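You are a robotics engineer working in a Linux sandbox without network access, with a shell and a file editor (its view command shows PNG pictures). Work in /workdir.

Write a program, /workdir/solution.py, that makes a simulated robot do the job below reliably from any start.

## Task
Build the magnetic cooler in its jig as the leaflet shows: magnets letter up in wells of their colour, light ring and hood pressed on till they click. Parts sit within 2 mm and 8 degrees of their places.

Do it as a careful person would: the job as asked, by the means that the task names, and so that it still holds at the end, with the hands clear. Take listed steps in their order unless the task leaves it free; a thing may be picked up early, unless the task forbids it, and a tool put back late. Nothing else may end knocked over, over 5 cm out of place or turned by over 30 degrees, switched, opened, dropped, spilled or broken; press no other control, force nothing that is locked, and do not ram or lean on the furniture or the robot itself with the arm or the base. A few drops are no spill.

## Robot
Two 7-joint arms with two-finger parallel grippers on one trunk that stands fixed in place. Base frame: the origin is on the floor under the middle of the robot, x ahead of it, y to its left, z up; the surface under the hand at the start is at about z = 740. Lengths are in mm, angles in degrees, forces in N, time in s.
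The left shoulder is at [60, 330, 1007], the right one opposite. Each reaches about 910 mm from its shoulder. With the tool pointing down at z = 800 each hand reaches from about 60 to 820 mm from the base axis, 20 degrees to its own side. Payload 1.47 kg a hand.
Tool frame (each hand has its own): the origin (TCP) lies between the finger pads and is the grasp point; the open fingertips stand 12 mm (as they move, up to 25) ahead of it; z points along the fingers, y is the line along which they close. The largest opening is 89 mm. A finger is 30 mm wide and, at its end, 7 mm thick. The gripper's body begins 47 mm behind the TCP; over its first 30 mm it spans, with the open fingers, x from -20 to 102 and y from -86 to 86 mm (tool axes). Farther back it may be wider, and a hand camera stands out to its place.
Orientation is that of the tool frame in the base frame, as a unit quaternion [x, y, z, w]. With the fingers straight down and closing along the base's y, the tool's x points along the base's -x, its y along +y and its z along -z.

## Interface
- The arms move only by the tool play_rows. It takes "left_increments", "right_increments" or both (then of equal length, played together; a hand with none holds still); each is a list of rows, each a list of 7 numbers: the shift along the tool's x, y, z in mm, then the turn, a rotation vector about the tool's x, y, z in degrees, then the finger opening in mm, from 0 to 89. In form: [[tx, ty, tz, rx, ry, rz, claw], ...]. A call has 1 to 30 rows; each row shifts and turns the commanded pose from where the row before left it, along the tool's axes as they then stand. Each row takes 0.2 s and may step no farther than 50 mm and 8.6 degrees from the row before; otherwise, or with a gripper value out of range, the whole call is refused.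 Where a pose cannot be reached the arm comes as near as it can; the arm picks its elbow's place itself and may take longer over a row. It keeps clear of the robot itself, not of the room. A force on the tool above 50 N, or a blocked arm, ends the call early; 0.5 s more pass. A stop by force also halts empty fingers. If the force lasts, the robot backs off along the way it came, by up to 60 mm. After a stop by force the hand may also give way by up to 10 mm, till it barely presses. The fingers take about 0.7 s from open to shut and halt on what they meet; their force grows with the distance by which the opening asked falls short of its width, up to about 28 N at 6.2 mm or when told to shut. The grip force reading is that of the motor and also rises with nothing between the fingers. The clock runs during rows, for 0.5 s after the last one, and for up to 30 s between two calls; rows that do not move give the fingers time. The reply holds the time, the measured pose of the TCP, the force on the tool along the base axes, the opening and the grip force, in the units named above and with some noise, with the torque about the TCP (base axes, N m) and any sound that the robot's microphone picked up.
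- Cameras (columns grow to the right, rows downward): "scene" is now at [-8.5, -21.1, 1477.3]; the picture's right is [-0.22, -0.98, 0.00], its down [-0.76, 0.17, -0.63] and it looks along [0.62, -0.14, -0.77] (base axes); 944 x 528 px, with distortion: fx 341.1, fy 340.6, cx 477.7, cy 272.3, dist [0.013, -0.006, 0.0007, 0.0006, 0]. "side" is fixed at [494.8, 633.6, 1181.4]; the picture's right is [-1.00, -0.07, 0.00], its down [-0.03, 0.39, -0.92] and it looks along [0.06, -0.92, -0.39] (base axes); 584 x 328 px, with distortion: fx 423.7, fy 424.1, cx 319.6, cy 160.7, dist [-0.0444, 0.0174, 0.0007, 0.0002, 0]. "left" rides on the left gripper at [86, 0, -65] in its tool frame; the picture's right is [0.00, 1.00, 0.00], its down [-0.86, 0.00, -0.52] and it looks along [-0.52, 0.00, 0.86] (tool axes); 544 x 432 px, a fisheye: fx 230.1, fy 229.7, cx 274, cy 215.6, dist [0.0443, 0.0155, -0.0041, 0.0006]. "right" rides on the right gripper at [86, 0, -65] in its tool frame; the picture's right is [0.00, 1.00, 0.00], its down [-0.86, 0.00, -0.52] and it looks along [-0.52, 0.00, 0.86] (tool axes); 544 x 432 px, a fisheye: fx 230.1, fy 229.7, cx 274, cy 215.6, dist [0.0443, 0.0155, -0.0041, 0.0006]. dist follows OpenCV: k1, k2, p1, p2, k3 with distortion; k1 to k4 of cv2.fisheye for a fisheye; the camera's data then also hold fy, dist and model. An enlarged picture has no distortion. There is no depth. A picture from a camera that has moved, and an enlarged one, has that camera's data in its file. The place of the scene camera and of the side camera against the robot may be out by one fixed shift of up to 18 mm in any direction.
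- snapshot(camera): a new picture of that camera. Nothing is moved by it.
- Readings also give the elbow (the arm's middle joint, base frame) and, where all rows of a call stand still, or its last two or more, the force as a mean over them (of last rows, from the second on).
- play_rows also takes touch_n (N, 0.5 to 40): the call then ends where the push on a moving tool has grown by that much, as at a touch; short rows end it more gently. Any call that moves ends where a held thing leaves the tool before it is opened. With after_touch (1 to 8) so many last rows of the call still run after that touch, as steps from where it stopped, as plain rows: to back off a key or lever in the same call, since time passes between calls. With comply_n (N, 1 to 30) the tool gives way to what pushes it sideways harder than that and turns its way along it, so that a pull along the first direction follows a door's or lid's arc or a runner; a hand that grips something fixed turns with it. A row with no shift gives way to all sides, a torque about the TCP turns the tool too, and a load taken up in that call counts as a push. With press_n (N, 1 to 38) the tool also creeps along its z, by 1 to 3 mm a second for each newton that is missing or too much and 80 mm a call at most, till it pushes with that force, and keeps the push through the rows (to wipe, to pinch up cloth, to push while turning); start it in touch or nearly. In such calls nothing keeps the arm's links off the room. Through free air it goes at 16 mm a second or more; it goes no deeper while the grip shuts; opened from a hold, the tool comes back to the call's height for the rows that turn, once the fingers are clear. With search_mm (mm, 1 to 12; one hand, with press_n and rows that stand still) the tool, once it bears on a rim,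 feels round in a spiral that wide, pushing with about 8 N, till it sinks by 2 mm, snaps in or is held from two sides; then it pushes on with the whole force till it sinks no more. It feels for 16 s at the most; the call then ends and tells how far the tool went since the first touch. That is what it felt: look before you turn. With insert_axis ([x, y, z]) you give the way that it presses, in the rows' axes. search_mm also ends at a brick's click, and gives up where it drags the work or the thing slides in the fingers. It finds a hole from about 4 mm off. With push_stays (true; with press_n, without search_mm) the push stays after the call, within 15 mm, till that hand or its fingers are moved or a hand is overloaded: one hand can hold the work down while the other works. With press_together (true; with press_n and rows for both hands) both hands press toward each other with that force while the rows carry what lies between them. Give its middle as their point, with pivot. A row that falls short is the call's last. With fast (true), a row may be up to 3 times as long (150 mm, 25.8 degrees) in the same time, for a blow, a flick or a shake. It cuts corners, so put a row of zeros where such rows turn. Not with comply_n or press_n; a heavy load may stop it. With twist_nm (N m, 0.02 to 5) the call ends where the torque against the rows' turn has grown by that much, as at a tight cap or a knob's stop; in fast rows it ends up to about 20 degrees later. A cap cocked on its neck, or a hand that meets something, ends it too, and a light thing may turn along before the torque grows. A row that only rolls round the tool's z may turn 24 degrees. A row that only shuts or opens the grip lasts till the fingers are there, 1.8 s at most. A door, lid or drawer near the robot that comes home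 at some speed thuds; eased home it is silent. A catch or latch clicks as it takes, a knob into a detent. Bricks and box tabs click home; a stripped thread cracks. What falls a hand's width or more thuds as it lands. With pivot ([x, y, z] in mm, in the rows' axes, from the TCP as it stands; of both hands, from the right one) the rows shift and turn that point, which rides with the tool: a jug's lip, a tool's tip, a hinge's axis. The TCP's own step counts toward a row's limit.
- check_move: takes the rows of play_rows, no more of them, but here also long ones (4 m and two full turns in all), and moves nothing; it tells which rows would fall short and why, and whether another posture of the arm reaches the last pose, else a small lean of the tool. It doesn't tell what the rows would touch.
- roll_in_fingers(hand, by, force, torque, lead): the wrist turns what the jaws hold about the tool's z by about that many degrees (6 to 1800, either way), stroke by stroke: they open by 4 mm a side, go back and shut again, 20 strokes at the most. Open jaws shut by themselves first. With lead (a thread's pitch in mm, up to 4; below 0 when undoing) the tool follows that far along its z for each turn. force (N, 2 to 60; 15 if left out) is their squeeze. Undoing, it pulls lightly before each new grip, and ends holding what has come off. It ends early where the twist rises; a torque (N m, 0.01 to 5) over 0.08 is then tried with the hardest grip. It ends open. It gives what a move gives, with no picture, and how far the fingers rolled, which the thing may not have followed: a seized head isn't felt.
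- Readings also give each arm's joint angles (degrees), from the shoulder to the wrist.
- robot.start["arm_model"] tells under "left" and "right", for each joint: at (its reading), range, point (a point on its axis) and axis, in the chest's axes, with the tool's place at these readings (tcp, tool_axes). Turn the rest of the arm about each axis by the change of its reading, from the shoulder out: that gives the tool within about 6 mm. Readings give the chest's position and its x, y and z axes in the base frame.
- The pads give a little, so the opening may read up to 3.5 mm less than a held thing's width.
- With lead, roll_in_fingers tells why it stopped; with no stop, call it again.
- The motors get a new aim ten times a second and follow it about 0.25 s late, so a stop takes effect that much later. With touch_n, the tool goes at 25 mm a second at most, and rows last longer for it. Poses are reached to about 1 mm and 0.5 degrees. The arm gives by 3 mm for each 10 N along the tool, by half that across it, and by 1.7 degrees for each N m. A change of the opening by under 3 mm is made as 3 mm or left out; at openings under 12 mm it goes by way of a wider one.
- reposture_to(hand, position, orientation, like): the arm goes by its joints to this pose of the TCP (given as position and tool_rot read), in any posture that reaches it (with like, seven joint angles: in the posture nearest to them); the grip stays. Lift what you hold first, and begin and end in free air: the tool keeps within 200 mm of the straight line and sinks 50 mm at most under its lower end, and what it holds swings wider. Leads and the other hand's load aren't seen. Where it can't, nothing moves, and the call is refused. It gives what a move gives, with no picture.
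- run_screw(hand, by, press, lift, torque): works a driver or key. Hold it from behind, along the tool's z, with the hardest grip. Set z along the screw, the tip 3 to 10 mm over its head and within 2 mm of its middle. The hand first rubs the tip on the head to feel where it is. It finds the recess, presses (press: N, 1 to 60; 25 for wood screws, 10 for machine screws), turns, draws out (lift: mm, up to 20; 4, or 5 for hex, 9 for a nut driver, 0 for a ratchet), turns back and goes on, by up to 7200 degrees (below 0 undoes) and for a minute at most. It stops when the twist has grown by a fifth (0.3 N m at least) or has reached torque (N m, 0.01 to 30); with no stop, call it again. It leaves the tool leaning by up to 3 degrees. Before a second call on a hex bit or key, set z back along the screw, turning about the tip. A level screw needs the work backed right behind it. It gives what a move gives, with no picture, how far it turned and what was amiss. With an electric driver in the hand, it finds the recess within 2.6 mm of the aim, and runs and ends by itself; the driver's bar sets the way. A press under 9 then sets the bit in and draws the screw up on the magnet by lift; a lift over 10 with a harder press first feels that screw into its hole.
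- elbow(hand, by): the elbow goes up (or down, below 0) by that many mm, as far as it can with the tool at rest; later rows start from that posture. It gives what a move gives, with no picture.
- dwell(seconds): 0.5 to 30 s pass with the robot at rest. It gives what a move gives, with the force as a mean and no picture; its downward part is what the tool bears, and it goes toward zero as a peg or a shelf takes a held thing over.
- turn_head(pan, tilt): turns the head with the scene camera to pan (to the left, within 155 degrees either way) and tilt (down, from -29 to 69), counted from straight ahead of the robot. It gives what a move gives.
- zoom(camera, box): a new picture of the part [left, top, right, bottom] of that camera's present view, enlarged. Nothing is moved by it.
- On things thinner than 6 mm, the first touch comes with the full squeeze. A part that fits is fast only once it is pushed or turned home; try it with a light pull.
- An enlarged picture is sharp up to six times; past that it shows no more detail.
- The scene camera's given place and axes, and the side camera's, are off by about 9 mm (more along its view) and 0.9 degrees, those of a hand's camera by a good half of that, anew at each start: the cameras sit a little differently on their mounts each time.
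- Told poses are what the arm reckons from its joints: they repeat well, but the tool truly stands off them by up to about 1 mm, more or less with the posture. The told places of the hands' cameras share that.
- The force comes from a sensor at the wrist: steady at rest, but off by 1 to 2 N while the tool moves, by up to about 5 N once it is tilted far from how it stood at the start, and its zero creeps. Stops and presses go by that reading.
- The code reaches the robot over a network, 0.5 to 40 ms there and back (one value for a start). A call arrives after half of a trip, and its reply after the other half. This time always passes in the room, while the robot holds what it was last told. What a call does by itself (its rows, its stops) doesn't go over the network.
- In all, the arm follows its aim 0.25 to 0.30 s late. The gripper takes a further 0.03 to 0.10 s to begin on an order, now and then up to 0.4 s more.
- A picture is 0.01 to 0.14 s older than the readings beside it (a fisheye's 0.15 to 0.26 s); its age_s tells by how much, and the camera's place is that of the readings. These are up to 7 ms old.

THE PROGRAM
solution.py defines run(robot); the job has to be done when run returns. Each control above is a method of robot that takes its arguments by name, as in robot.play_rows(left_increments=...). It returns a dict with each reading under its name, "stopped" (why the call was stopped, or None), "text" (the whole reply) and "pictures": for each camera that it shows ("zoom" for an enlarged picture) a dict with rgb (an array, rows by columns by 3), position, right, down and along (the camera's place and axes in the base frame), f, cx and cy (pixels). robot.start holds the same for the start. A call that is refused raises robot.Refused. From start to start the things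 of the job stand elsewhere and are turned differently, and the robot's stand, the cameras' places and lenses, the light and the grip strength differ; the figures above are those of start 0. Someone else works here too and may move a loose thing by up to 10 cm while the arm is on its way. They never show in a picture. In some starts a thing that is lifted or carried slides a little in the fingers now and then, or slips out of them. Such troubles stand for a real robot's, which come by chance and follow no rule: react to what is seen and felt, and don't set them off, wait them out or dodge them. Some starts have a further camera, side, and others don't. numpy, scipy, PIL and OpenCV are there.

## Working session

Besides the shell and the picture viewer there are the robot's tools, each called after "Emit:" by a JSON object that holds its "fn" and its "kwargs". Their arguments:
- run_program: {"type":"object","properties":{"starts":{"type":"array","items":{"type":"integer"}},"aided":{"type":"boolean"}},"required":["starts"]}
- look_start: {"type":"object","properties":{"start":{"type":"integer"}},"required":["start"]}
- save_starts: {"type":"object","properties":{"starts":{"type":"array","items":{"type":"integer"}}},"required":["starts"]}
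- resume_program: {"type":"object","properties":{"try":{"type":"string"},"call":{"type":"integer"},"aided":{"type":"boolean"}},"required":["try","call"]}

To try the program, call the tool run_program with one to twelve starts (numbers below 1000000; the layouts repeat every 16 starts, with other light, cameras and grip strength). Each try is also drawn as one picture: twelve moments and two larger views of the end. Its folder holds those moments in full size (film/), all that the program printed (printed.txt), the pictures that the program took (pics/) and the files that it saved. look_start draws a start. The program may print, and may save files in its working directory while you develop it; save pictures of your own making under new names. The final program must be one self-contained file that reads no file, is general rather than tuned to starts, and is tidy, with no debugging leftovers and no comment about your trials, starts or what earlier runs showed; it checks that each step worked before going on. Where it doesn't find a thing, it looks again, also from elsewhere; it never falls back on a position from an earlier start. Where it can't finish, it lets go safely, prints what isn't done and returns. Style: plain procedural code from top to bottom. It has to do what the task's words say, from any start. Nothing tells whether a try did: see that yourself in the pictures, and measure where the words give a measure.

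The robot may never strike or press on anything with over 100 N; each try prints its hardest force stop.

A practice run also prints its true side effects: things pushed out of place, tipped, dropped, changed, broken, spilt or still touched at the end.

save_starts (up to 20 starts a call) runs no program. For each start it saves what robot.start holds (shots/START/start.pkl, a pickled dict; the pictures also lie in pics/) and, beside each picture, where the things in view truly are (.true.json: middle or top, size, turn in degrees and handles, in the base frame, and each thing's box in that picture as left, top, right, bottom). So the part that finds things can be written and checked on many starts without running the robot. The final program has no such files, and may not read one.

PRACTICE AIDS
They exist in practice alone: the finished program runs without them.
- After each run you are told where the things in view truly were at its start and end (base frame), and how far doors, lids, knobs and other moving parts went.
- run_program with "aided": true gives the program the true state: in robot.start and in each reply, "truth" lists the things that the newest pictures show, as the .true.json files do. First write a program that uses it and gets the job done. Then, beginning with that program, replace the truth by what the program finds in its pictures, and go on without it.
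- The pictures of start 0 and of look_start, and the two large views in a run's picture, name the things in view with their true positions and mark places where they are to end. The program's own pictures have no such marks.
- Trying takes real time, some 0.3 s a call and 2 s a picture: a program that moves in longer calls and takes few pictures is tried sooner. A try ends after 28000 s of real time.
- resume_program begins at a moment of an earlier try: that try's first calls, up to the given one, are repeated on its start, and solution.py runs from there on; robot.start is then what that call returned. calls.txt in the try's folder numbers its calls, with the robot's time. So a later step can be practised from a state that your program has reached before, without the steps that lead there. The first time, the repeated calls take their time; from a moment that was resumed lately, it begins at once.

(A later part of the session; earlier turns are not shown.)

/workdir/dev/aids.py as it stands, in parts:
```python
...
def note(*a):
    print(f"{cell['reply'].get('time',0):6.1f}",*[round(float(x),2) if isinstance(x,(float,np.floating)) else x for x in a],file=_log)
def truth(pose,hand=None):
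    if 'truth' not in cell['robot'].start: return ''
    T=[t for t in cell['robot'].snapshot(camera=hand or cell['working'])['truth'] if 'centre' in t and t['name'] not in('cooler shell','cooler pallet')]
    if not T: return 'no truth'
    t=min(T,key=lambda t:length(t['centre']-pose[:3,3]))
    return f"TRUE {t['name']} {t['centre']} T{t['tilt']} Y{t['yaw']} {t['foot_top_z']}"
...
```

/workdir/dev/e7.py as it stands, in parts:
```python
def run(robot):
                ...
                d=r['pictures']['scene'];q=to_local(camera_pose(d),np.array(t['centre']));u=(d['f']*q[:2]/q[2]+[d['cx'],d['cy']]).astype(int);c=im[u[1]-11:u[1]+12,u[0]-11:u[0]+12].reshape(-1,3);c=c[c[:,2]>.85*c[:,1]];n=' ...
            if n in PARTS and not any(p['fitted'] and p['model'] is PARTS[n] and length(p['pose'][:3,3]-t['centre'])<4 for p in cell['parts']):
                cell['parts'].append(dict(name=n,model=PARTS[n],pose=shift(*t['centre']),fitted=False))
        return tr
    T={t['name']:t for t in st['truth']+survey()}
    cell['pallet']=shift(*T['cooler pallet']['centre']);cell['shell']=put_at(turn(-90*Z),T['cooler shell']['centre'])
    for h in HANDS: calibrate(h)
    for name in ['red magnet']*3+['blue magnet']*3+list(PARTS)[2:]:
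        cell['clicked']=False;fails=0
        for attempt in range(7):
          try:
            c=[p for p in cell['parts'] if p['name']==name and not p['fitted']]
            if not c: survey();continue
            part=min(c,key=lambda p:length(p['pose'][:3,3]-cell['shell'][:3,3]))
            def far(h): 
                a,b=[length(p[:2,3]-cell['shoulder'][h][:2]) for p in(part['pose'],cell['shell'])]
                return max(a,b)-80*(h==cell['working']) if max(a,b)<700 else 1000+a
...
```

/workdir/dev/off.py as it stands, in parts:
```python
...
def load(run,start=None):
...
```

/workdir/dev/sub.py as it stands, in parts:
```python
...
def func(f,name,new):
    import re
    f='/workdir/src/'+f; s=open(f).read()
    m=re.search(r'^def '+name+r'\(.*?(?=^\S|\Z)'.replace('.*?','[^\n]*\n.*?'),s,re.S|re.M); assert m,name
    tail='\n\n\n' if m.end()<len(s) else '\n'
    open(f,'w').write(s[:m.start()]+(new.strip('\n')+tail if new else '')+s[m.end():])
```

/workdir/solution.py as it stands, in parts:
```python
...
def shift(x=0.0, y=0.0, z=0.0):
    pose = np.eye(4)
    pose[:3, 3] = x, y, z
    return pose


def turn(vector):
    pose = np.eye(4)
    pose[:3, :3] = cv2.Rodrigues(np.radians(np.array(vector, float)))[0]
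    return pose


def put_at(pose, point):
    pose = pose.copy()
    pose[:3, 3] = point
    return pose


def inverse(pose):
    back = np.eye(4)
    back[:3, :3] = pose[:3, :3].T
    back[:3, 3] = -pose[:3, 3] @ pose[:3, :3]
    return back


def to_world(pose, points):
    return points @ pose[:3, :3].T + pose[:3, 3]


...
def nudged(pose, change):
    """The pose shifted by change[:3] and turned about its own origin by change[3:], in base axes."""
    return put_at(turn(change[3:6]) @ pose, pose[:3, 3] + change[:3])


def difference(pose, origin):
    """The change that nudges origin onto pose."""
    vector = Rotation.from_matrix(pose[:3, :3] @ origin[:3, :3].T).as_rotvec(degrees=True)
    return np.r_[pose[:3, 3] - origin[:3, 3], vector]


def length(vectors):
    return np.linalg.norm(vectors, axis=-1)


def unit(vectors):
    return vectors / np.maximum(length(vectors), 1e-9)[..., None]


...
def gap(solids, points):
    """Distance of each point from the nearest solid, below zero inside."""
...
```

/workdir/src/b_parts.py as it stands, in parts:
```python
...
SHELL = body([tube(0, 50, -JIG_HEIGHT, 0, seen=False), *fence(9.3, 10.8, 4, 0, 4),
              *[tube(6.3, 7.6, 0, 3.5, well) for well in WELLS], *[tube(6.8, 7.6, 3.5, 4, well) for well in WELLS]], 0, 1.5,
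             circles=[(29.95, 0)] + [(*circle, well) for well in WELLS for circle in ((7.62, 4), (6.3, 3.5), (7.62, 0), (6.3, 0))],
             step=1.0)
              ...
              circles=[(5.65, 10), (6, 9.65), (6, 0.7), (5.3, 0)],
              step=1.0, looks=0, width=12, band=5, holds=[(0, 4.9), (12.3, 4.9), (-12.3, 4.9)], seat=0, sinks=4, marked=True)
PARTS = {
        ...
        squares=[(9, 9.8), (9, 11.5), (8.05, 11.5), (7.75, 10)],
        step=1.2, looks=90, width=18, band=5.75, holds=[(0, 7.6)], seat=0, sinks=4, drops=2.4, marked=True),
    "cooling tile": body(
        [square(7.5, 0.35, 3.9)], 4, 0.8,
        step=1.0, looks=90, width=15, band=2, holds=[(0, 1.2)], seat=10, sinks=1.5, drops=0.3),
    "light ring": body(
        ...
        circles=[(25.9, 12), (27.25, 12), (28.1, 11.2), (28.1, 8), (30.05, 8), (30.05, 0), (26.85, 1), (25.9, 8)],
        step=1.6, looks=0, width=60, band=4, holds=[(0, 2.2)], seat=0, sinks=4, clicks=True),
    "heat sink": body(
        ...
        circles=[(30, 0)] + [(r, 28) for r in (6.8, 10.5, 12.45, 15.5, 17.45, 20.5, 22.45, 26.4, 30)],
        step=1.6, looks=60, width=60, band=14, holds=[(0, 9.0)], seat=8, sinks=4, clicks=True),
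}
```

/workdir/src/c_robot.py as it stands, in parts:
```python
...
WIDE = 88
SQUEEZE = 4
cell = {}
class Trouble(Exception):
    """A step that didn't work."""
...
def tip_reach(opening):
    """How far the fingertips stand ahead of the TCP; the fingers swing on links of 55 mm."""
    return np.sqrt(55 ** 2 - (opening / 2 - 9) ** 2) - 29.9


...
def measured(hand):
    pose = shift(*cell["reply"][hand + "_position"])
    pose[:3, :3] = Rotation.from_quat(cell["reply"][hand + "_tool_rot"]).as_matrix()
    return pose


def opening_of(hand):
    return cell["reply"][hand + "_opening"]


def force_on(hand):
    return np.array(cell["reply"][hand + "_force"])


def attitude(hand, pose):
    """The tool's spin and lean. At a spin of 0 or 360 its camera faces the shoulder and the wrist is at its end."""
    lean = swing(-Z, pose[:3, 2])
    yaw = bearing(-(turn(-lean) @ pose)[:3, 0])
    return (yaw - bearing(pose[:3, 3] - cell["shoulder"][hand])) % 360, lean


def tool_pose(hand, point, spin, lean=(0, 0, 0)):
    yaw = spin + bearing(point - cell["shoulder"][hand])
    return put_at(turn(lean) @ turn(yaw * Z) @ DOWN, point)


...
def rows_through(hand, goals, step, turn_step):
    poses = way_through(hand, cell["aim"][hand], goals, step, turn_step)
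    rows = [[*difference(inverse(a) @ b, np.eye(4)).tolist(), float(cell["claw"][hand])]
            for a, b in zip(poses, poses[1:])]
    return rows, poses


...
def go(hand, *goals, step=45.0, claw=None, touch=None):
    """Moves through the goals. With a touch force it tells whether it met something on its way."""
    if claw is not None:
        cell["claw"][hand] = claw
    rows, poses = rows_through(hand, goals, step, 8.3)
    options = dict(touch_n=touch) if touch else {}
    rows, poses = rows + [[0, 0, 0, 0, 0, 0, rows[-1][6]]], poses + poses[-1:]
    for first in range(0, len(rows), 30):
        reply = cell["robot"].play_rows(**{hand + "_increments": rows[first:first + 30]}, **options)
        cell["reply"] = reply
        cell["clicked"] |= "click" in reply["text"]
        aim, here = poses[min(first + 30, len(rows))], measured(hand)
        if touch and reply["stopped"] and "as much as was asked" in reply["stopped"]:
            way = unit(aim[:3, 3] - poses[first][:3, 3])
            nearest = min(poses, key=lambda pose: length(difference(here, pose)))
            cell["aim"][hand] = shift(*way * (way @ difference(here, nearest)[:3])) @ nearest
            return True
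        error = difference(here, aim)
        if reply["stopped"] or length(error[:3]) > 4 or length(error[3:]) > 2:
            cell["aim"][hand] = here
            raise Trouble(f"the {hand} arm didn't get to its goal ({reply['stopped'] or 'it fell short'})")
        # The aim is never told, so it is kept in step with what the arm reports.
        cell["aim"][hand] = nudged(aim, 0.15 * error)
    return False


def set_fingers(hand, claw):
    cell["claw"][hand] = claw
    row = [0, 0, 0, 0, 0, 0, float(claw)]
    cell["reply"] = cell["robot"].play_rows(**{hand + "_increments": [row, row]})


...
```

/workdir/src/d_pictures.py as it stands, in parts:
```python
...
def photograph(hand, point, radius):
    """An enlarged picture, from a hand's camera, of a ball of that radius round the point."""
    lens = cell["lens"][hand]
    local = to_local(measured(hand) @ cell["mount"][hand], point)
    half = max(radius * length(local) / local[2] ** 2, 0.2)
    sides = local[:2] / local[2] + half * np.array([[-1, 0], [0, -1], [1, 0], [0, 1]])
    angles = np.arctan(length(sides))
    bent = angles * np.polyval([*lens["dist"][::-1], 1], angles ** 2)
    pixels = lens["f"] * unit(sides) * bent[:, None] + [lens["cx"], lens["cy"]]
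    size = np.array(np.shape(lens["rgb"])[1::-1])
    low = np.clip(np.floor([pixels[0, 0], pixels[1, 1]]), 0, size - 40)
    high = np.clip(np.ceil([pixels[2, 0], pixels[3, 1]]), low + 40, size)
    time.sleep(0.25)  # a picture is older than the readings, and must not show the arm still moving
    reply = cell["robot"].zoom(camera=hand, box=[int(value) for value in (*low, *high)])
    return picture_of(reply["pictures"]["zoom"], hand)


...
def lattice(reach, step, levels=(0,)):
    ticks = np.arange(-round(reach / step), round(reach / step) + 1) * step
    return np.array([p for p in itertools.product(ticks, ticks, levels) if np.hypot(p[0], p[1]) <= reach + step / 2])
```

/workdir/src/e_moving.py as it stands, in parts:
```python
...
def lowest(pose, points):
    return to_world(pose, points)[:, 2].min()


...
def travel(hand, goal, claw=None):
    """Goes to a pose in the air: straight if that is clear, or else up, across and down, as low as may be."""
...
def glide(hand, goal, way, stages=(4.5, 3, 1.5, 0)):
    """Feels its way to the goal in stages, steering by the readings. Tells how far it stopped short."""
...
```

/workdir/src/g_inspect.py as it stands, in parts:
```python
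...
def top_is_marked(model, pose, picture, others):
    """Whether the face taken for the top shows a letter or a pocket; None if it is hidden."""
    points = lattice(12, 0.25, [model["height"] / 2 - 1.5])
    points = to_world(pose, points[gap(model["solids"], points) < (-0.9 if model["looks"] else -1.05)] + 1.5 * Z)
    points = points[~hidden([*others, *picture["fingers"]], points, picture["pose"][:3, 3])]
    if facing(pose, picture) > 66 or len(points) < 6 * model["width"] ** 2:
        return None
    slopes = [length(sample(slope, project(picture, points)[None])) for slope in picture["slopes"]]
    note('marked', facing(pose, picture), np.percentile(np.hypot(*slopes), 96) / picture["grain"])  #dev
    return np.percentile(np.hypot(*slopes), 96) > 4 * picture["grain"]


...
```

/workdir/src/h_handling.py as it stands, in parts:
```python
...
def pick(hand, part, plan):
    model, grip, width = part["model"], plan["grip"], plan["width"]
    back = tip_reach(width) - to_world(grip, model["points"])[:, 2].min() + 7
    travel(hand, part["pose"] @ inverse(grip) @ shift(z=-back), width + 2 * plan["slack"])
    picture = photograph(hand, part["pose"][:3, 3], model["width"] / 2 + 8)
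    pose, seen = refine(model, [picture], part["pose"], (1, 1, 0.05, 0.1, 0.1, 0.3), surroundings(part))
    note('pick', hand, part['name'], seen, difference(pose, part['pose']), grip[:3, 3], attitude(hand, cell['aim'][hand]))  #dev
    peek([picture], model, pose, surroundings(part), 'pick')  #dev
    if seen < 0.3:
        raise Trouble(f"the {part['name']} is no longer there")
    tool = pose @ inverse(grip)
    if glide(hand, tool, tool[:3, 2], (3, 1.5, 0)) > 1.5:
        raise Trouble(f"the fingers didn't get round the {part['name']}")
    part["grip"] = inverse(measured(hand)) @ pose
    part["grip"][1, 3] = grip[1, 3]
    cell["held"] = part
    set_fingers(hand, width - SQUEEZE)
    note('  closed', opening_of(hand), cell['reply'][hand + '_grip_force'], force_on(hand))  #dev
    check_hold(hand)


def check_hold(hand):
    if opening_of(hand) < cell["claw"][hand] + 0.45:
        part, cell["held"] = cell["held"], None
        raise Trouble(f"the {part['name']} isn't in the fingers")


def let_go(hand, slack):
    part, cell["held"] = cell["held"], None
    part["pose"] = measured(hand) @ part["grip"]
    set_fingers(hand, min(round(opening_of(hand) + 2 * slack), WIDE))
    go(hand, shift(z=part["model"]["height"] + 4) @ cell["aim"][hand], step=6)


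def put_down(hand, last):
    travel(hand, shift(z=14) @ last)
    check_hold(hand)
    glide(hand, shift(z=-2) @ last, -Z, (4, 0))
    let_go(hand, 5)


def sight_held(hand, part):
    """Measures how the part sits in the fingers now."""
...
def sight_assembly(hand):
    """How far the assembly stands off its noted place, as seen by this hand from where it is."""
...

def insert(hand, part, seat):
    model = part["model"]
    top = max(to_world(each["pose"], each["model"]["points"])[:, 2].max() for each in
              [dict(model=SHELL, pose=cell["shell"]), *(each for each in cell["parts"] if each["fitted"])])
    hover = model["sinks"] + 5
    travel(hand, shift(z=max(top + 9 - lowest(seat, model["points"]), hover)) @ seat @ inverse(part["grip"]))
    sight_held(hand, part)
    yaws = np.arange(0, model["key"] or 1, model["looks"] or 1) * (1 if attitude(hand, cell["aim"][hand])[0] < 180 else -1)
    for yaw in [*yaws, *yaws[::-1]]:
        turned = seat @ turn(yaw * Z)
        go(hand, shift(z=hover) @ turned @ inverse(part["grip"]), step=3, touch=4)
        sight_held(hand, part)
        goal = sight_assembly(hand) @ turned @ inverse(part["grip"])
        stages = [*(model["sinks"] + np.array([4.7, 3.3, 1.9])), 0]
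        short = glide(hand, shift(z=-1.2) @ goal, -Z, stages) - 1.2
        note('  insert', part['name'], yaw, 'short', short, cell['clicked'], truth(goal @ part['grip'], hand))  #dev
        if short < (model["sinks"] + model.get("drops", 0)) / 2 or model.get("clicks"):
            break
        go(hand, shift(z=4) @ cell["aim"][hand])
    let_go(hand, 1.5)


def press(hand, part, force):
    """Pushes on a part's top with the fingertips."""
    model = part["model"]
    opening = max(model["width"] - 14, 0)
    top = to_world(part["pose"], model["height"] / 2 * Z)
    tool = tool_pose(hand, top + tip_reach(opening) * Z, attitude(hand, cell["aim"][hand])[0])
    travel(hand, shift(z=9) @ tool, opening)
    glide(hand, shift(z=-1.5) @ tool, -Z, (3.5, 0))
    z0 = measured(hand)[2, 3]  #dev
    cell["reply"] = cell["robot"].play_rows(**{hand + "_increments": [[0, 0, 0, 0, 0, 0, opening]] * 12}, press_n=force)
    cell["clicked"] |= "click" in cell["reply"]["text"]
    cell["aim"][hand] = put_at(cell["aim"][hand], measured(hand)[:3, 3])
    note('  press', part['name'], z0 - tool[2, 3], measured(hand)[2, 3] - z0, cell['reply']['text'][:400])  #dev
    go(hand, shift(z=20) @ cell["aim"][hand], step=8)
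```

```bash
cd /workdir && cat dev/e8.py dev/mont.py; grep -n "AT SEAT\|TROUBLE\|insert" runs/012_start2/log.txt | cut -c1-200; head -5 runs/012_start2/calls.txt | cut -c1-200; tail -3 runs/012_start2/calls.txt | cut -c1-200; python3 - <<'E'
import json
for s in range(16):
    T=json.load(open(f'/workdir/shots/{s}/pics/000_scene.true.json'))['things']
    P=[t for t in T if t['name']=='cooler pallet'][0]['centre']
    print(s,P[:2],' '.join(f"{t['name'].split()[1][:3]}({t['centre'][0]-P[0]:.0f},{t['centre'][1]-P[1]:.0f},{t['foot_top_z'][0]-752:.0f},T{t['tilt']})" for t in T if t.get('size',[99])[0]<70 and t['name']!='cooler shell' and (t['tilt']>2 or t['foot_top_z'][0]<751)), 'sinkyaw',[t['yaw'] for t in T if t['name']=='heat sink'])
E
```

```text
def run(robot):
    st=robot.start
    cell.update(robot=robot,reply=st,clicked=False,claw={h:WIDE for h in HANDS})
    cell['shoulder']={h:np.array(st['chest position'])+np.array(st['arm_model'][h]['point'][0])@np.array(st['chest axes']) for h in HANDS}
    cell['aim']={h:measured(h) for h in HANDS}
    for h in HANDS: reposture(h,rest_pose(h))
    h='right';rng=np.random.default_rng(0)
    def cyc(a,mode):
        l=nudged(a,np.array([3,3,6,0,0,0]) if mode==0 else np.array([1.5,1.5,4,.5,.5,.5]))
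        go(h,l,l,shift(z=4)@a,shift(z=2)@a,a);cell['aim'][h]=a
    for k in range(10):
        G=tool_pose(h,np.array([rng.uniform(520,660),rng.uniform(-180,0),860.]),rng.uniform(60,300))
        for mode in(0,1):
            go(h,shift(*rng.normal(size=2)*5,25)@G);a=shift(z=4)@G;cyc(a,mode);o=[]
            for i in range(6):
                e=difference(G,measured(h))[:3]*[1,1,0];o.append(length(e))
                if length(e)<.2: break
                a=shift(*e*.8)@a;cyc(a,mode)
            go(h,shift(z=-4)@cell['aim'][h],step=1.6,touch=3)
            note(mode,np.array(o),'->',length(difference(G,measured(h))[:2]))
import sys,cv2,numpy as np
out=sys.argv[1];cols=int(sys.argv[2]);w=int(sys.argv[3]);fs=sys.argv[4:]
ims=[]
for f in fs:
    im=cv2.imread(f);s=w/im.shape[1]
    im=cv2.resize(im,None,fx=s,fy=s,interpolation=cv2.INTER_AREA if s<1 else cv2.INTER_CUBIC)[:,:w]
    cv2.putText(im,f.split('/')[-1][:-4],(3,12),0,.4,(0,255,255),1);ims.append(im)
H=max(i.shape[0] for i in ims)
ims=[np.pad(i,((0,H-i.shape[0]),(0,w-i.shape[1]),(0,0))) for i in ims]
while len(ims)%cols:ims.append(ims[0]*0)
cv2.imwrite(out,np.vstack([np.hstack(ims[i:i+cols]) for i in range(0,len(ims),cols)]))
47:  96.7   insert red magnet 0 short 3.75 False TRUE disc magnet [510.0, -19.0, 773.0] T1 Y60.0 [768.0, 778.0]
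55: 104.6   insert red magnet 0 short 3.32 False TRUE disc magnet [509.0, -20.0, 772.0] T1 Y59.0 [767.0, 778.0]
59: 110.8 AT SEAT red magnet [-0.3  -0.04  0.2   0.12  0.13  0.14]
76: 135.2   insert red magnet 0 short 3.06 False TRUE disc magnet [543.0, -20.0, 772.0] T4 Y36.0 [766.0, 777.0]
83: 142.0   insert red magnet 0 short 2.62 False TRUE disc magnet [543.0, -20.0, 772.0] T4 Y36.0 [766.0, 777.0]
87: 148.3 AT SEAT red magnet [-0.14  0.31  0.5  -0.37  0.09 -0.1 ]
104: 173.1   insert red magnet 0 short 0.37 False TRUE disc magnet [526.0, -48.0, 769.0] T1 Y151.0 [764.0, 774.0]
108: 178.6 AT SEAT red magnet [ 0.2   0.16  0.19 -0.02 -0.26 -0.65]
125: 203.8   insert blue magnet 0 short 4.73 False TRUE disc magnet [526.0, -10.0, 774.0] T0 Y77.0 [769.0, 779.0]
133: 211.5   insert blue magnet 0 short 4.83 False TRUE disc magnet [526.0, -10.0, 774.0] T1 Y77.0 [769.0, 779.0]
137: 217.5 AT SEAT blue magnet [-0.41  0.34  0.92  0.    0.53  0.09]
153: 253.1   insert blue magnet 0 short 2.86 False TRUE disc magnet [543.0, -39.0, 772.0] T0 Y-163.0 [767.0, 777.0]
160: 260.1   insert blue magnet 0 short 4.59 False TRUE disc magnet [543.0, -39.0, 774.0] T0 Y-162.0 [769.0, 779.0]
164: 266.1 AT SEAT blue magnet [ 0.67  0.22  0.84  0.07 -0.51  0.25]
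181: 297.3   insert blue magnet 0 short 2.41 False TRUE disc magnet [510.0, -39.0, 772.0] T0 Y-164.0 [767.0, 777.0]
188: 304.4   insert blue magnet 0 short -0.28 False TRUE disc magnet [510.0, -40.0, 769.0] T0 Y-164.0 [764.0, 774.0]
192: 309.4 AT SEAT blue magnet [-0.19 -0.2   0.    0.25 -0.43 -0.33]
208: 335.0   insert copper block 0 short 2.82 False TRUE copper block [527.0, -30.0, 773.0] T5 Y180.0 [766.0, 780.0]
227: 389.1 TROUBLE the cooling tile isn't in the fingers
262: 487.4 TROUBLE the cooling tile isn't in the fingers
269: 501.2 TROUBLE the cooling tile isn't in the fingers
285: 527.3   insert light ring 0 short 1.04 False TRUE light ring [526.0, -31.0, 771.0] T0 Y-97.0 [765.0, 778.0]
288: 532.6 AT SEAT light ring [ 0.59  0.07  0.38 -0.24 -0.26  0.95]
303: 543.2 TROUBLE the left arm didn't get to its goal (it fell short)
1 2.0 s reposture_to
2 4.8 s reposture_to
3 5.9 s turn_head
4 5.9 s snapshot
5 10.4 s play_rows
465 541.9 s play_rows
466 543.2 s play_rows
467 544.1 s play_rows
0 [585.0, -180.0] mag(-17,315,-13,T90) blo(62,318,-12,T42) hoo(-173,-108,-15,T18) sinkyaw [-9.0]
1 [485.0, -130.0] blo(-104,251,0,T5) sinkyaw [-35.0]
2 [485.0, -30.0]  sinkyaw [178.0]
3 [535.0, -130.0] mag(167,145,-12,T0) blo(-9,153,0,T5) hoo(-168,-128,-15,T21) sinkyaw [13.0]
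4 [635.0, -30.0]  sinkyaw [-44.0]
5 [635.0, 20.0] mag(-167,203,-12,T0) sinkyaw [115.0]
6 [485.0, -30.0] mag(169,-28,-12,T0) sinkyaw [-31.0]
7 [485.0, 20.0]  sinkyaw [-133.0]
8 [535.0, -130.0] sin(-171,11,-17,T29) sinkyaw [18.0]
9 [635.0, 20.0] mag(-168,-13,-12,T0) mag(-168,123,-13,T90) blo(-32,138,0,T6) sin(-98,-323,-18,T27) sinkyaw [37.0]
10 [485.0, -180.0] mag(-168,56,-14,T90) sinkyaw [76.0]
11 [585.0, 20.0] blo(-166,103,-12,T90) sinkyaw [134.0]
12 [585.0, -130.0]  sinkyaw [154.0]
13 [585.0, -130.0] sin(-173,-148,-18,T27) sinkyaw [-118.0]
14 [485.0, -80.0] mag(-187,158,-12,T180) sinkyaw [-145.0]
15 [535.0, -130.0] blo(171,-3,-12,T54) sin(-167,-91,-17,T39) sinkyaw [16.0]
```

```bash
cd /workdir && python3 - <<'E'
import sys;sys.path.insert(0,'dev');from sub import *
func('c_robot.py','go','''
def play(hand, rows, **options):
    cell["reply"] = cell["robot"].play_rows(**{hand + "_increments": rows}, **options)
    cell["clicked"] |= "click" in cell["reply"]["text"]
    heard(options)  #dev
    return cell["reply"]["stopped"]


def still_rows(hand, count):
    return [[0, 0, 0, 0, 0, 0, float(cell["claw"][hand])]] * count


def go(hand, *goals, step=45.0, claw=None, touch=None):
    """Moves through the goals. With a touch force it tells whether it met something on its way."""
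    if claw is not None:
        cell["claw"][hand] = claw
    rows, poses = rows_through(hand, goals, step, 8.3)
    rows, poses = rows + still_rows(hand, 1), poses + poses[-1:]
    for first in range(0, len(rows), 30):
        stopped = play(hand, rows[first:first + 30], **(dict(touch_n=touch) if touch else {}))
        aim, here = poses[min(first + 30, len(rows))], measured(hand)
        if touch and stopped and "as much as was asked" in stopped:
            way = unit(aim[:3, 3] - poses[first][:3, 3])
            nearest = min(poses, key=lambda pose: length(difference(here, pose)))
            cell["aim"][hand] = shift(*way * (way @ difference(here, nearest)[:3])) @ nearest
            return True
        error = difference(here, aim)
        if stopped or length(error[:3]) > 6 or length(error[3:]) > 3:
            cell["aim"][hand] = here
            raise Trouble(f"the {hand} arm didn't get to its goal ({stopped or 'it fell short'})")
        # The aim is never told, so in free air it is kept in step with what the arm reports.
        cell["aim"][hand] = nudged(aim, (0 if touch else 0.15 if length(error[:3]) < 1.5 else 0.8) * error)
    return False
''')
func('c_robot.py','set_fingers','''
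def steady(hand, goal):
    """Works off the arm's small errors at a goal, by its readings."""
    for tolerance in (0.3, 0.3, 0.4, 0.4, 0.5):
        error, push = difference(goal, measured(hand))[:3], force_on(hand)
        if length(error) < tolerance or go(hand, shift(*0.7 * error) @ cell["aim"][hand], touch=3):
            break
        note('   steady', error, force_on(hand))  #dev
        if length(force_on(hand) - push) > 1.5:
            break


def push(hand, force, count, **options):
    """Presses downward with that force for so many rows."""
    down = (-Z @ cell["aim"][hand][:3, :3]).tolist()
    play(hand, still_rows(hand, count), press_n=force, insert_axis=down, **options)
    cell["aim"][hand] = put_at(cell["aim"][hand], measured(hand)[:3, 3])


def set_fingers(hand, claw):
    cell["claw"][hand] = claw
    play(hand, still_rows(hand, 2))
''')
func('e_moving.py','glide','')
sub('d_pictures.py','''    pixels = lens["f"] * unit(sides) * bent[:, None] + [lens["cx"], lens["cy"]]
''','''    pixels = lens["f"] * unit(sides) * bent[:, None] + [lens["cx"], lens["cy"]]
''')
sub('g_inspect.py','''    points = lattice(12, 0.25, [model["height"] / 2 - 1.5])
    points = to_world(pose, points[gap(model["solids"], points) < (-0.9 if model["looks"] else -1.05)] + 1.5 * Z)
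''','''    points = lattice(12, 0.25)
    points = to_world(pose, points[gap(model["solids"], points) < (-0.9 if model["looks"] else -1.05)] + model["height"] / 2 * Z)
''')
sub('b_parts.py','holds=[(0, 4.9), (12.3, 4.9), (-12.3, 4.9)]','holds=[(0, 4.9), (12.5, 4.9), (-12.5, 4.9)]')
sub('b_parts.py','holds=[(0, 7.6)], seat=0, sinks=4, drops=2.4','holds=[(0, 7.3)], seat=0, sinks=4, drops=2.7')
sub('b_parts.py','holds=[(0, 1.2)], seat=10, sinks=1.5, drops=0.3','holds=[(0, 0.6)], seat=10, sinks=1.5, drops=0.9')
sub('c_robot.py','SQUEEZE = 4','SQUEEZE = 7')
sub('h_handling.py','''    if glide(hand, tool, tool[:3, 2], (3, 1.5, 0)) > 1.5:
''','''    if not go(hand, tool @ shift(z=-5), tool, step=2.5, touch=3):
        steady(hand, tool)
    if length(difference(tool, measured(hand))[:3]) > 1.5:
''')
sub('h_handling.py','''    glide(hand, shift(z=-2) @ last, -Z, (4, 0))
''','''    go(hand, shift(z=-1) @ last, step=1.5, touch=3)
''')
sub('h_handling.py','''    if opening_of(hand) < cell["claw"][hand] + 0.45:''','''    if opening_of(hand) < cell["claw"][hand] + 2.2:''')
func('h_handling.py','insert','''
def insert(hand, part, seat):
    model = part["model"]
    top = max(to_world(each["pose"], each["model"]["points"])[:, 2].max() for each in
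              [dict(model=SHELL, pose=cell["shell"]), *(each for each in cell["parts"] if each["fitted"])])
    hover = model["sinks"] + 5
    travel(hand, shift(z=max(top + 9 - lowest(seat, model["points"]), hover)) @ seat @ inverse(part["grip"]))
    sight_held(hand, part)
    checkpoint('insert ' + part['name'], seat=seat)  #dev
    yaws = np.arange(0, model.get("keyed", 1), model["looks"] or 1) * (1 if attitude(hand, cell["aim"][hand])[0] < 180 else -1)
    for yaw in yaws:
        turned = seat @ turn(yaw * Z)
        go(hand, shift(z=hover) @ turned @ inverse(part["grip"]), step=3, touch=4)
        sight_held(hand, part)
        goal = sight_assembly(hand) @ turned @ inverse(part["grip"])
        above = shift(z=model["sinks"] + 2) @ goal
        go(hand, above, step=1.5, touch=4)
        steady(hand, above)
        go(hand, shift(z=model.get("drops", 0) - model["sinks"] - 3) @ cell["aim"][hand], step=1, touch=5)
        short = difference(measured(hand), goal)[2]
        note('  insert', part['name'], yaw, difference(measured(hand), goal), force_on(hand), truth(goal @ part['grip'], hand))  #dev
        if short > (model["sinks"] + model.get("drops", 0)) / 2:
            push(hand, 8, 4, search_mm=2)
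            short = difference(measured(hand), goal)[2]
            note('  searched', difference(measured(hand), goal), force_on(hand), truth(goal @ part['grip'], hand))  #dev
        if model.get("clicks") and not cell["clicked"]:
            push(hand, 38, 12)
            note('  pushed', difference(measured(hand), goal), force_on(hand), truth(goal @ part['grip'], hand))  #dev
        if short < (model["sinks"] + model.get("drops", 0)) / 2 or yaw == yaws[-1]:
            break
        go(hand, shift(z=4) @ cell["aim"][hand])
    let_go(hand, 1.5)
''')
func('h_handling.py','press','''
def press(hand, part, force):
    """Pushes on a part's top with the fingertips."""
    model = part["model"]
    opening = model["pressed"]
    top = to_world(part["pose"], model["height"] / 2 * Z)
    tool = tool_pose(hand, top + tip_reach(opening) * Z, attitude(hand, cell["aim"][hand])[0])
    travel(hand, shift(z=9) @ tool, opening)
    steady(hand, shift(z=9) @ tool)
    go(hand, shift(z=-10) @ cell["aim"][hand], step=1.5, touch=3)
    z0 = measured(hand)[2, 3]  #dev
    push(hand, force, 12)
    note('  press', part['name'], z0 - tool[2, 3], measured(hand)[2, 3] - z0, opening_of(hand), force_on(hand))  #dev
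    go(hand, shift(z=20) @ cell["aim"][hand], step=8)
''')
sub('b_parts.py','seat=0, sinks=4, clicks=True','seat=0, sinks=4, clicks=True, pressed=41')
sub('b_parts.py','seat=8, sinks=4, clicks=True','seat=8, sinks=4, clicks=True, pressed=18')
E
cat >> dev/aids.py <<'E'
def heard(options):
    r=cell['reply'];x=[l for l in r['text'].split('\n') if not l.startswith(('time','left_','right_','chest','head','truth')) and l.strip()]
    x=[l for l in x if 'as much as was asked' not in l]
    if x: note('   TEXT',options,' | '.join(x)[:400])
def checkpoint(tag,**more):
    import pickle
    c={k:v for k,v in cell.items() if k not in('robot','reply','lens')}
    c['lens']={h:dict(l,rgb=np.zeros(np.shape(l['rgb'])[:2]+(0,))) for h,l in cell['lens'].items()}
    cell['reply']=cell['robot'].dwell(seconds=.5)
    pickle.dump((c,more,cell['reply']['time']),open(f"c{int(cell['reply']['time']):04d}_{tag.replace(' ','_')}.pkl",'wb'))
E
python3 - <<'E'
s=open('/workdir/dev/e7.py').read()
s=s.replace("cell['clicked']=False;fails=0","cell['clicked']=False;fails=0;checkpoint(name)")
open('/workdir/dev/e7.py','w').write(s)
E
cat src/*.py dev/aids.py dev/e7.py > solution.py; python3 -c "import solution"
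```

```text
(no output)
```

Emit:
{"fn": "run_program", "kwargs": {"starts": [2,7,12], "aided": true}}

```text
start 2: the program ran to its end; ended at 889 s after 681 calls; force stops 1, the hardest at 50 N; side effects: none; picture: runs/019_start2/film.png
truly, at the start (base frame, mm): disc magnet middle [546.0, 44.0, 757.0], turned 60.0 degrees; disc magnet middle [585.0, 215.0, 757.0], turned 63.0 degrees; disc magnet middle [385.0, -103.0, 757.0], turned 51.0 degrees; disc magnet middle [470.0, 169.0, 758.0], turned 92.0 degrees; disc magnet middle [367.0, -51.0, 757.0], turned -178.0 degrees; disc magnet middle [475.0, 267.0, 757.0], turned -163.0 degrees; copper block middle [551.0, 137.0, 758.0], turned -106.0 degrees; cooling tile middle [555.0, 100.0, 762.0], turned -90.0 degrees; heat sink middle [447.0, -300.0, 762.0], turned 178.0 degrees; ring fan middle [486.0, -169.0, 756.0], turned 48.0 degrees; light ring middle [357.0, -199.0, 758.0], turned -127.0 degrees; grille hood middle [548.0, -316.0, 766.0], turned 70.0 degrees; cooler shell middle [525.0, -30.0, 764.0], turned -90.0 degrees; cooler pallet middle [485.0, -30.0, 752.0], turned -90.0 degrees; green-sealed box middle [598.0, 435.0, 807.0], turned -90.0 degrees; red-sealed box middle [656.0, 433.0, 807.0], turned -90.0 degrees
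truly, at the end (base frame, mm): disc magnet middle [509.0, -20.0, 769.0], turned 56.0 degrees; disc magnet middle [542.0, -39.0, 769.0], turned -168.0 degrees; disc magnet middle [542.0, -20.0, 769.0], turned 42.0 degrees; disc magnet middle [526.0, -11.0, 769.0], turned 73.0 degrees; disc magnet middle [526.0, -48.0, 769.0], turned 148.0 degrees; disc magnet middle [509.0, -39.0, 769.0], turned -165.0 degrees; copper block middle [526.0, -29.0, 770.0], turned 180.0 degrees; cooling tile middle [426.0, 12.0, 754.0], turned 94.0 degrees; heat sink middle [527.0, -29.0, 786.0], turned -165.0 degrees; ring fan middle [527.0, -29.0, 793.0], turned 48.0 degrees; light ring middle [526.0, -29.0, 770.0], turned -98.0 degrees; grille hood middle [526.0, -29.0, 788.0], turned 88.0 degrees; green-sealed box middle [598.0, 435.0, 807.0], turned -90.0 degrees; red-sealed box middle [656.0, 433.0, 807.0], turned -90.0 degrees; blue-sealed box middle [714.0, 435.0, 807.0], turned -90.0 degrees; ribbed foam stand middle [685.0, 435.0, 757.0], turned -90.0 degrees
red magnet the right arm didn't get to its goal (it fell short)
red magnet [ 0.14  0.09  0.23  0.16 -0.02 -1.48] 1
red magnet [-0.61  0.49  0.44  0.04  0.3   0.13] 1
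red magnet the right arm didn't get to its goal (it fell short)
red magnet [-0.36 -0.01  0.35  0.01 -0.03 -0.18] 1
blue magnet [-0.17  0.16  0.4  -0.07  0.16 -0.81] 1
blue magnet [-0.04  0.43 -0.11  0.01 -0.01 -0.19] 1
blue magnet [ 0.23 -0.18  0.24  0.18 -0.25  0.63] 1
copper block the left arm didn't get to its goal (it fell short)
no plan copper block
cooling tile the cooling tile isn't in the fingers
cooling tile the cooling tile isn't in the fingers
FAILED cooling tile
light ring the left arm didn't get to its goal (it fell short)
light ring the left arm didn't get to its goal (it fell short)
light ring [-0.3  -0.47 -0.54  0.09 -0.1  -2.57] 3
heat sink [ 0.83  0.05 -0.42 -0.14 -0.34  0.1 ] 1
ring fan [ 0.73  0.52 -0.16  0.01  0.08  0.19] 1
grille hood the right arm didn't get to its goal (it fell short)
grille hood the shell can't be made out
grille hood the shell can't be made out
grille hood the shell can't be made out
grille hood the shell can't be made out
grille hood the shell can't be made out
grille hood the shell can't be made out
FAILED grille hood

start 7: the program ran to its end; ended at 747 s after 515 calls; force stops 1, the hardest at 50 N; side effects: none; picture: runs/019_start7/film.png
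truly, at the start (base frame, mm): disc magnet middle [544.0, 236.0, 757.0], turned 37.0 degrees; disc magnet middle [342.0, 217.0, 757.0], turned 18.0 degrees; disc magnet middle [527.0, 122.0, 757.0], turned 81.0 degrees; disc magnet middle [638.0, -140.0, 757.0], turned -84.0 degrees; disc magnet middle [483.0, -117.0, 757.0], turned 6.0 degrees; copper block middle [425.0, 203.0, 758.0], turned -13.0 degrees; cooling tile middle [555.0, 150.0, 762.0], turned -90.0 degrees; heat sink middle [472.0, -187.0, 762.0], turned -133.0 degrees; ring fan middle [415.0, 44.0, 756.0], turned 1.0 degrees; light ring middle [371.0, -142.0, 758.0], turned 124.0 degrees; grille hood middle [389.0, -263.0, 766.0], turned 103.0 degrees; green-sealed box middle [598.0, 485.0, 807.0], turned -90.0 degrees; red-sealed box middle [656.0, 483.0, 807.0], turned -90.0 degrees; cooler shell middle [525.0, 20.0, 764.0], turned -90.0 degrees; cooler pallet middle [485.0, 20.0, 752.0], turned -90.0 degrees; blue-sealed box middle [714.0, 485.0, 807.0], turned -90.0 degrees
truly, at the end (base frame, mm): disc magnet middle [544.0, 236.0, 757.0], turned 37.0 degrees; disc magnet middle [342.0, 217.0, 757.0], turned 17.0 degrees; disc magnet middle [526.0, 1.0, 769.0], turned 53.0 degrees; disc magnet middle [653.0, 208.0, 745.0], turned -144.0 degrees; disc magnet middle [542.0, 30.0, 769.0], turned -102.0 degrees; disc magnet middle [525.0, 39.0, 769.0], turned 25.0 degrees; copper block middle [526.0, 20.0, 770.0], turned 0.0 degrees; cooling tile middle [526.0, 19.0, 776.0], turned -90.0 degrees; heat sink middle [526.0, 19.0, 786.0], turned -89.0 degrees; ring fan middle [526.0, 19.0, 793.0], turned 2.0 degrees; light ring middle [526.0, 20.0, 770.0], turned 154.0 degrees; grille hood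 middle [526.0, 20.0, 786.0], turned 86.0 degrees; green-sealed box middle [598.0, 485.0, 807.0], turned -90.0 degrees; red-sealed box middle [656.0, 483.0, 807.0], turned -90.0 degrees; blue-sealed box middle [714.0, 485.0, 807.0], turned -90.0 degrees; ribbed foam stand middle [685.0, 485.0, 757.0], turned -90.0 degrees
red magnet the left arm didn't get to its goal (it fell short)
red magnet [ 0.02 -0.38  0.21  0.19 -0.05 -0.68] 1
red magnet can't see which way up the red magnet lies
red magnet can't see which way up the red magnet lies
red magnet can't see which way up the red magnet lies
red magnet can't see which way up the red magnet lies
red magnet can't see which way up the red magnet lies
FAILED red magnet
red magnet [-0.22  0.46  0.16 -0.01  0.2   0.06] 0
blue magnet [-0.4   0.28  0.42 -0.1   0.39 -0.06] 1
no plan blue magnet
no plan blue magnet
copper block [ 0.29  0.29 -0.11  0.18 -0.09  0.51] 1
cooling tile [-0.12 -0.19 -0.22 -0.15  0.53  1.06] 1
light ring the left arm didn't get to its goal (it fell short)
light ring the left arm didn't get to its goal (it fell short)
light ring the left arm didn't get to its goal (it fell short)
light ring [ 0.33  0.38 -0.5  -0.15  0.12  2.05] 3
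heat sink [ 0.03 -0.2  -0.14  0.32 -0.11  0.27] 1
ring fan [ 0.06 -0.17  0.11 -0.04  0.13  0.12] 1
grille hood the shell can't be made out
grille hood the shell can't be made out
grille hood the shell can't be made out
grille hood the shell can't be made out
grille hood the shell can't be made out
grille hood the shell can't be made out
FAILED grille hood

start 12: the program crashed; ended at 595 s after 450 calls; force stops 0; side effects: none; picture: runs/019_start12/film.png
truly, at the start (base frame, mm): disc magnet middle [736.0, 68.0, 757.0], turned -32.0 degrees; disc magnet middle [430.0, 64.0, 757.0], turned 120.0 degrees; disc magnet middle [598.0, 10.0, 757.0], turned -94.0 degrees; disc magnet middle [574.0, -163.0, 757.0], turned -149.0 degrees; disc magnet middle [676.0, 149.0, 757.0], turned -45.0 degrees; disc magnet middle [466.0, 41.0, 757.0], turned 71.0 degrees; copper block middle [605.0, 77.0, 758.0], turned -174.0 degrees; cooling tile middle [655.0, 0.0, 762.0], turned -90.0 degrees; heat sink middle [505.0, -186.0, 762.0], turned 154.0 degrees; ring fan middle [728.0, -146.0, 756.0], turned 9.0 degrees; light ring middle [663.0, -324.0, 758.0], turned 94.0 degrees; grille hood middle [724.0, -53.0, 766.0], turned -179.0 degrees; cooler pallet middle [585.0, -130.0, 752.0], turned -90.0 degrees; cooler shell middle [625.0, -130.0, 764.0], turned -90.0 degrees; green-sealed box middle [698.0, 335.0, 807.0], turned -90.0 degrees; red-sealed box middle [756.0, 333.0, 807.0], turned -90.0 degrees
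truly, at the end (base frame, mm): disc magnet middle [609.0, -120.0, 769.0], turned 25.0 degrees; disc magnet middle [626.0, -110.0, 769.0], turned -31.0 degrees; disc magnet middle [642.0, -119.0, 769.0], turned -113.0 degrees; disc magnet middle [642.0, -138.0, 769.0], turned -172.0 degrees; disc magnet middle [626.0, -148.0, 769.0], turned -143.0 degrees; disc magnet middle [609.0, -139.0, 769.0], turned 40.0 degrees; copper block middle [626.0, -129.0, 770.0], turned -178.0 degrees; cooling tile middle [626.0, -129.0, 776.0], turned -88.0 degrees; heat sink middle [462.0, -254.0, 762.0], turned 153.0 degrees; ring fan middle [728.0, -146.0, 756.0], turned 9.0 degrees; light ring middle [625.0, -129.0, 771.0], turned 138.0 degrees; grille hood middle [724.0, -53.0, 766.0], turned -179.0 degrees; cooler shell middle [626.0, -129.0, 764.0], turned -88.0 degrees; cooler pallet middle [585.0, -130.0, 752.0], turned -90.0 degrees; cooler leaflet middle [912.0, -94.0, 873.0], turned -92.0 degrees; green-sealed box middle [698.0, 335.0, 807.0], turned -90.0 degrees
truly, parts that move: export carton right bottom flap turns from 90 (shut) to 0 (open) degrees: -0 at the start, -0 to -0 on the way, -0 at the end; export carton back bottom flap turns from 90 (shut) to 0 (open) degrees: 0 at the start, 0 to 0 on the way, 0 at the end
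red magnet [-0.09  0.06  0.6   0.24  0.82 -0.18] 1
red magnet [ 0.2   0.48  0.26  0.19 -0.05  0.07] 2
red magnet the right arm didn't get to its goal (it fell short)
red magnet the right arm didn't get to its goal (it fell short)
red magnet [-1.14  0.01  0.48  0.08  0.1   0.88] 3
blue magnet the right arm didn't get to its goal (it fell short)
blue magnet [ 0.37  0.61 -0.82  0.17  0.6  -0.14] 1
blue magnet [ 0.89 -0.45  0.65  0.13 -0.56  0.6 ] 1
blue magnet [-1.14  0.18 -0.06 -0.45 -0.54  0.13] 1
copper block [-0.09  0.65  0.27  0.4   0.08  2.39] 1
cooling tile [-0.17  0.38 -0.17  0.14 -0.19  1.92] 1
light ring the right arm didn't get to its goal (it fell short)
Traceback (most recent call last):
  File "solution.py", line 1192, in run
    if 'seat' in plan: insert(hand,part,plan['seat'])
                       ~~~~~~^^^^^^^^^^^^^^^^^^^^^^^^
  File "solution.py", line 1095, in insert
    let_go(hand, 1.5)
    ~~~~~~^^^^^^^^^^^
  File "solution.py", line 1020, in let_go
    go(hand, shift(z=part["model"]["height"] + 4) @ cell["aim"][hand], step=6)
    ~~^^^^^^^^^^^^^^^^^^^^^^^^^^^^^^^^^^^^^^^^^^^^^^^^^^^^^^^^^^^^^^^^^^^^^^^^
  File "solution.py", line 423, in go
    raise Trouble(f"the {hand} arm didn't get to its goal ({stopped or 'it fell short'})")
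<run_path>.Trouble: the right arm didn't get to its goal (it fell short)

During handling of the above exception, another exception occurred:

Traceback (most recent call last):
  File "solution.py", line 1199, in run
    go(h,shift(z=30)@cell['aim'][h],step=10)
    ~~^^^^^^^^^^^^^^^^^^^^^^^^^^^^^^^^^^^^^^
  File "solution.py", line 423, in go
    raise Trouble(f"the {hand} arm didn't get to its goal ({stopped or 'it fell short'})")
<run_path>.Trouble: the right arm didn't get to its goal (it fell short)
```

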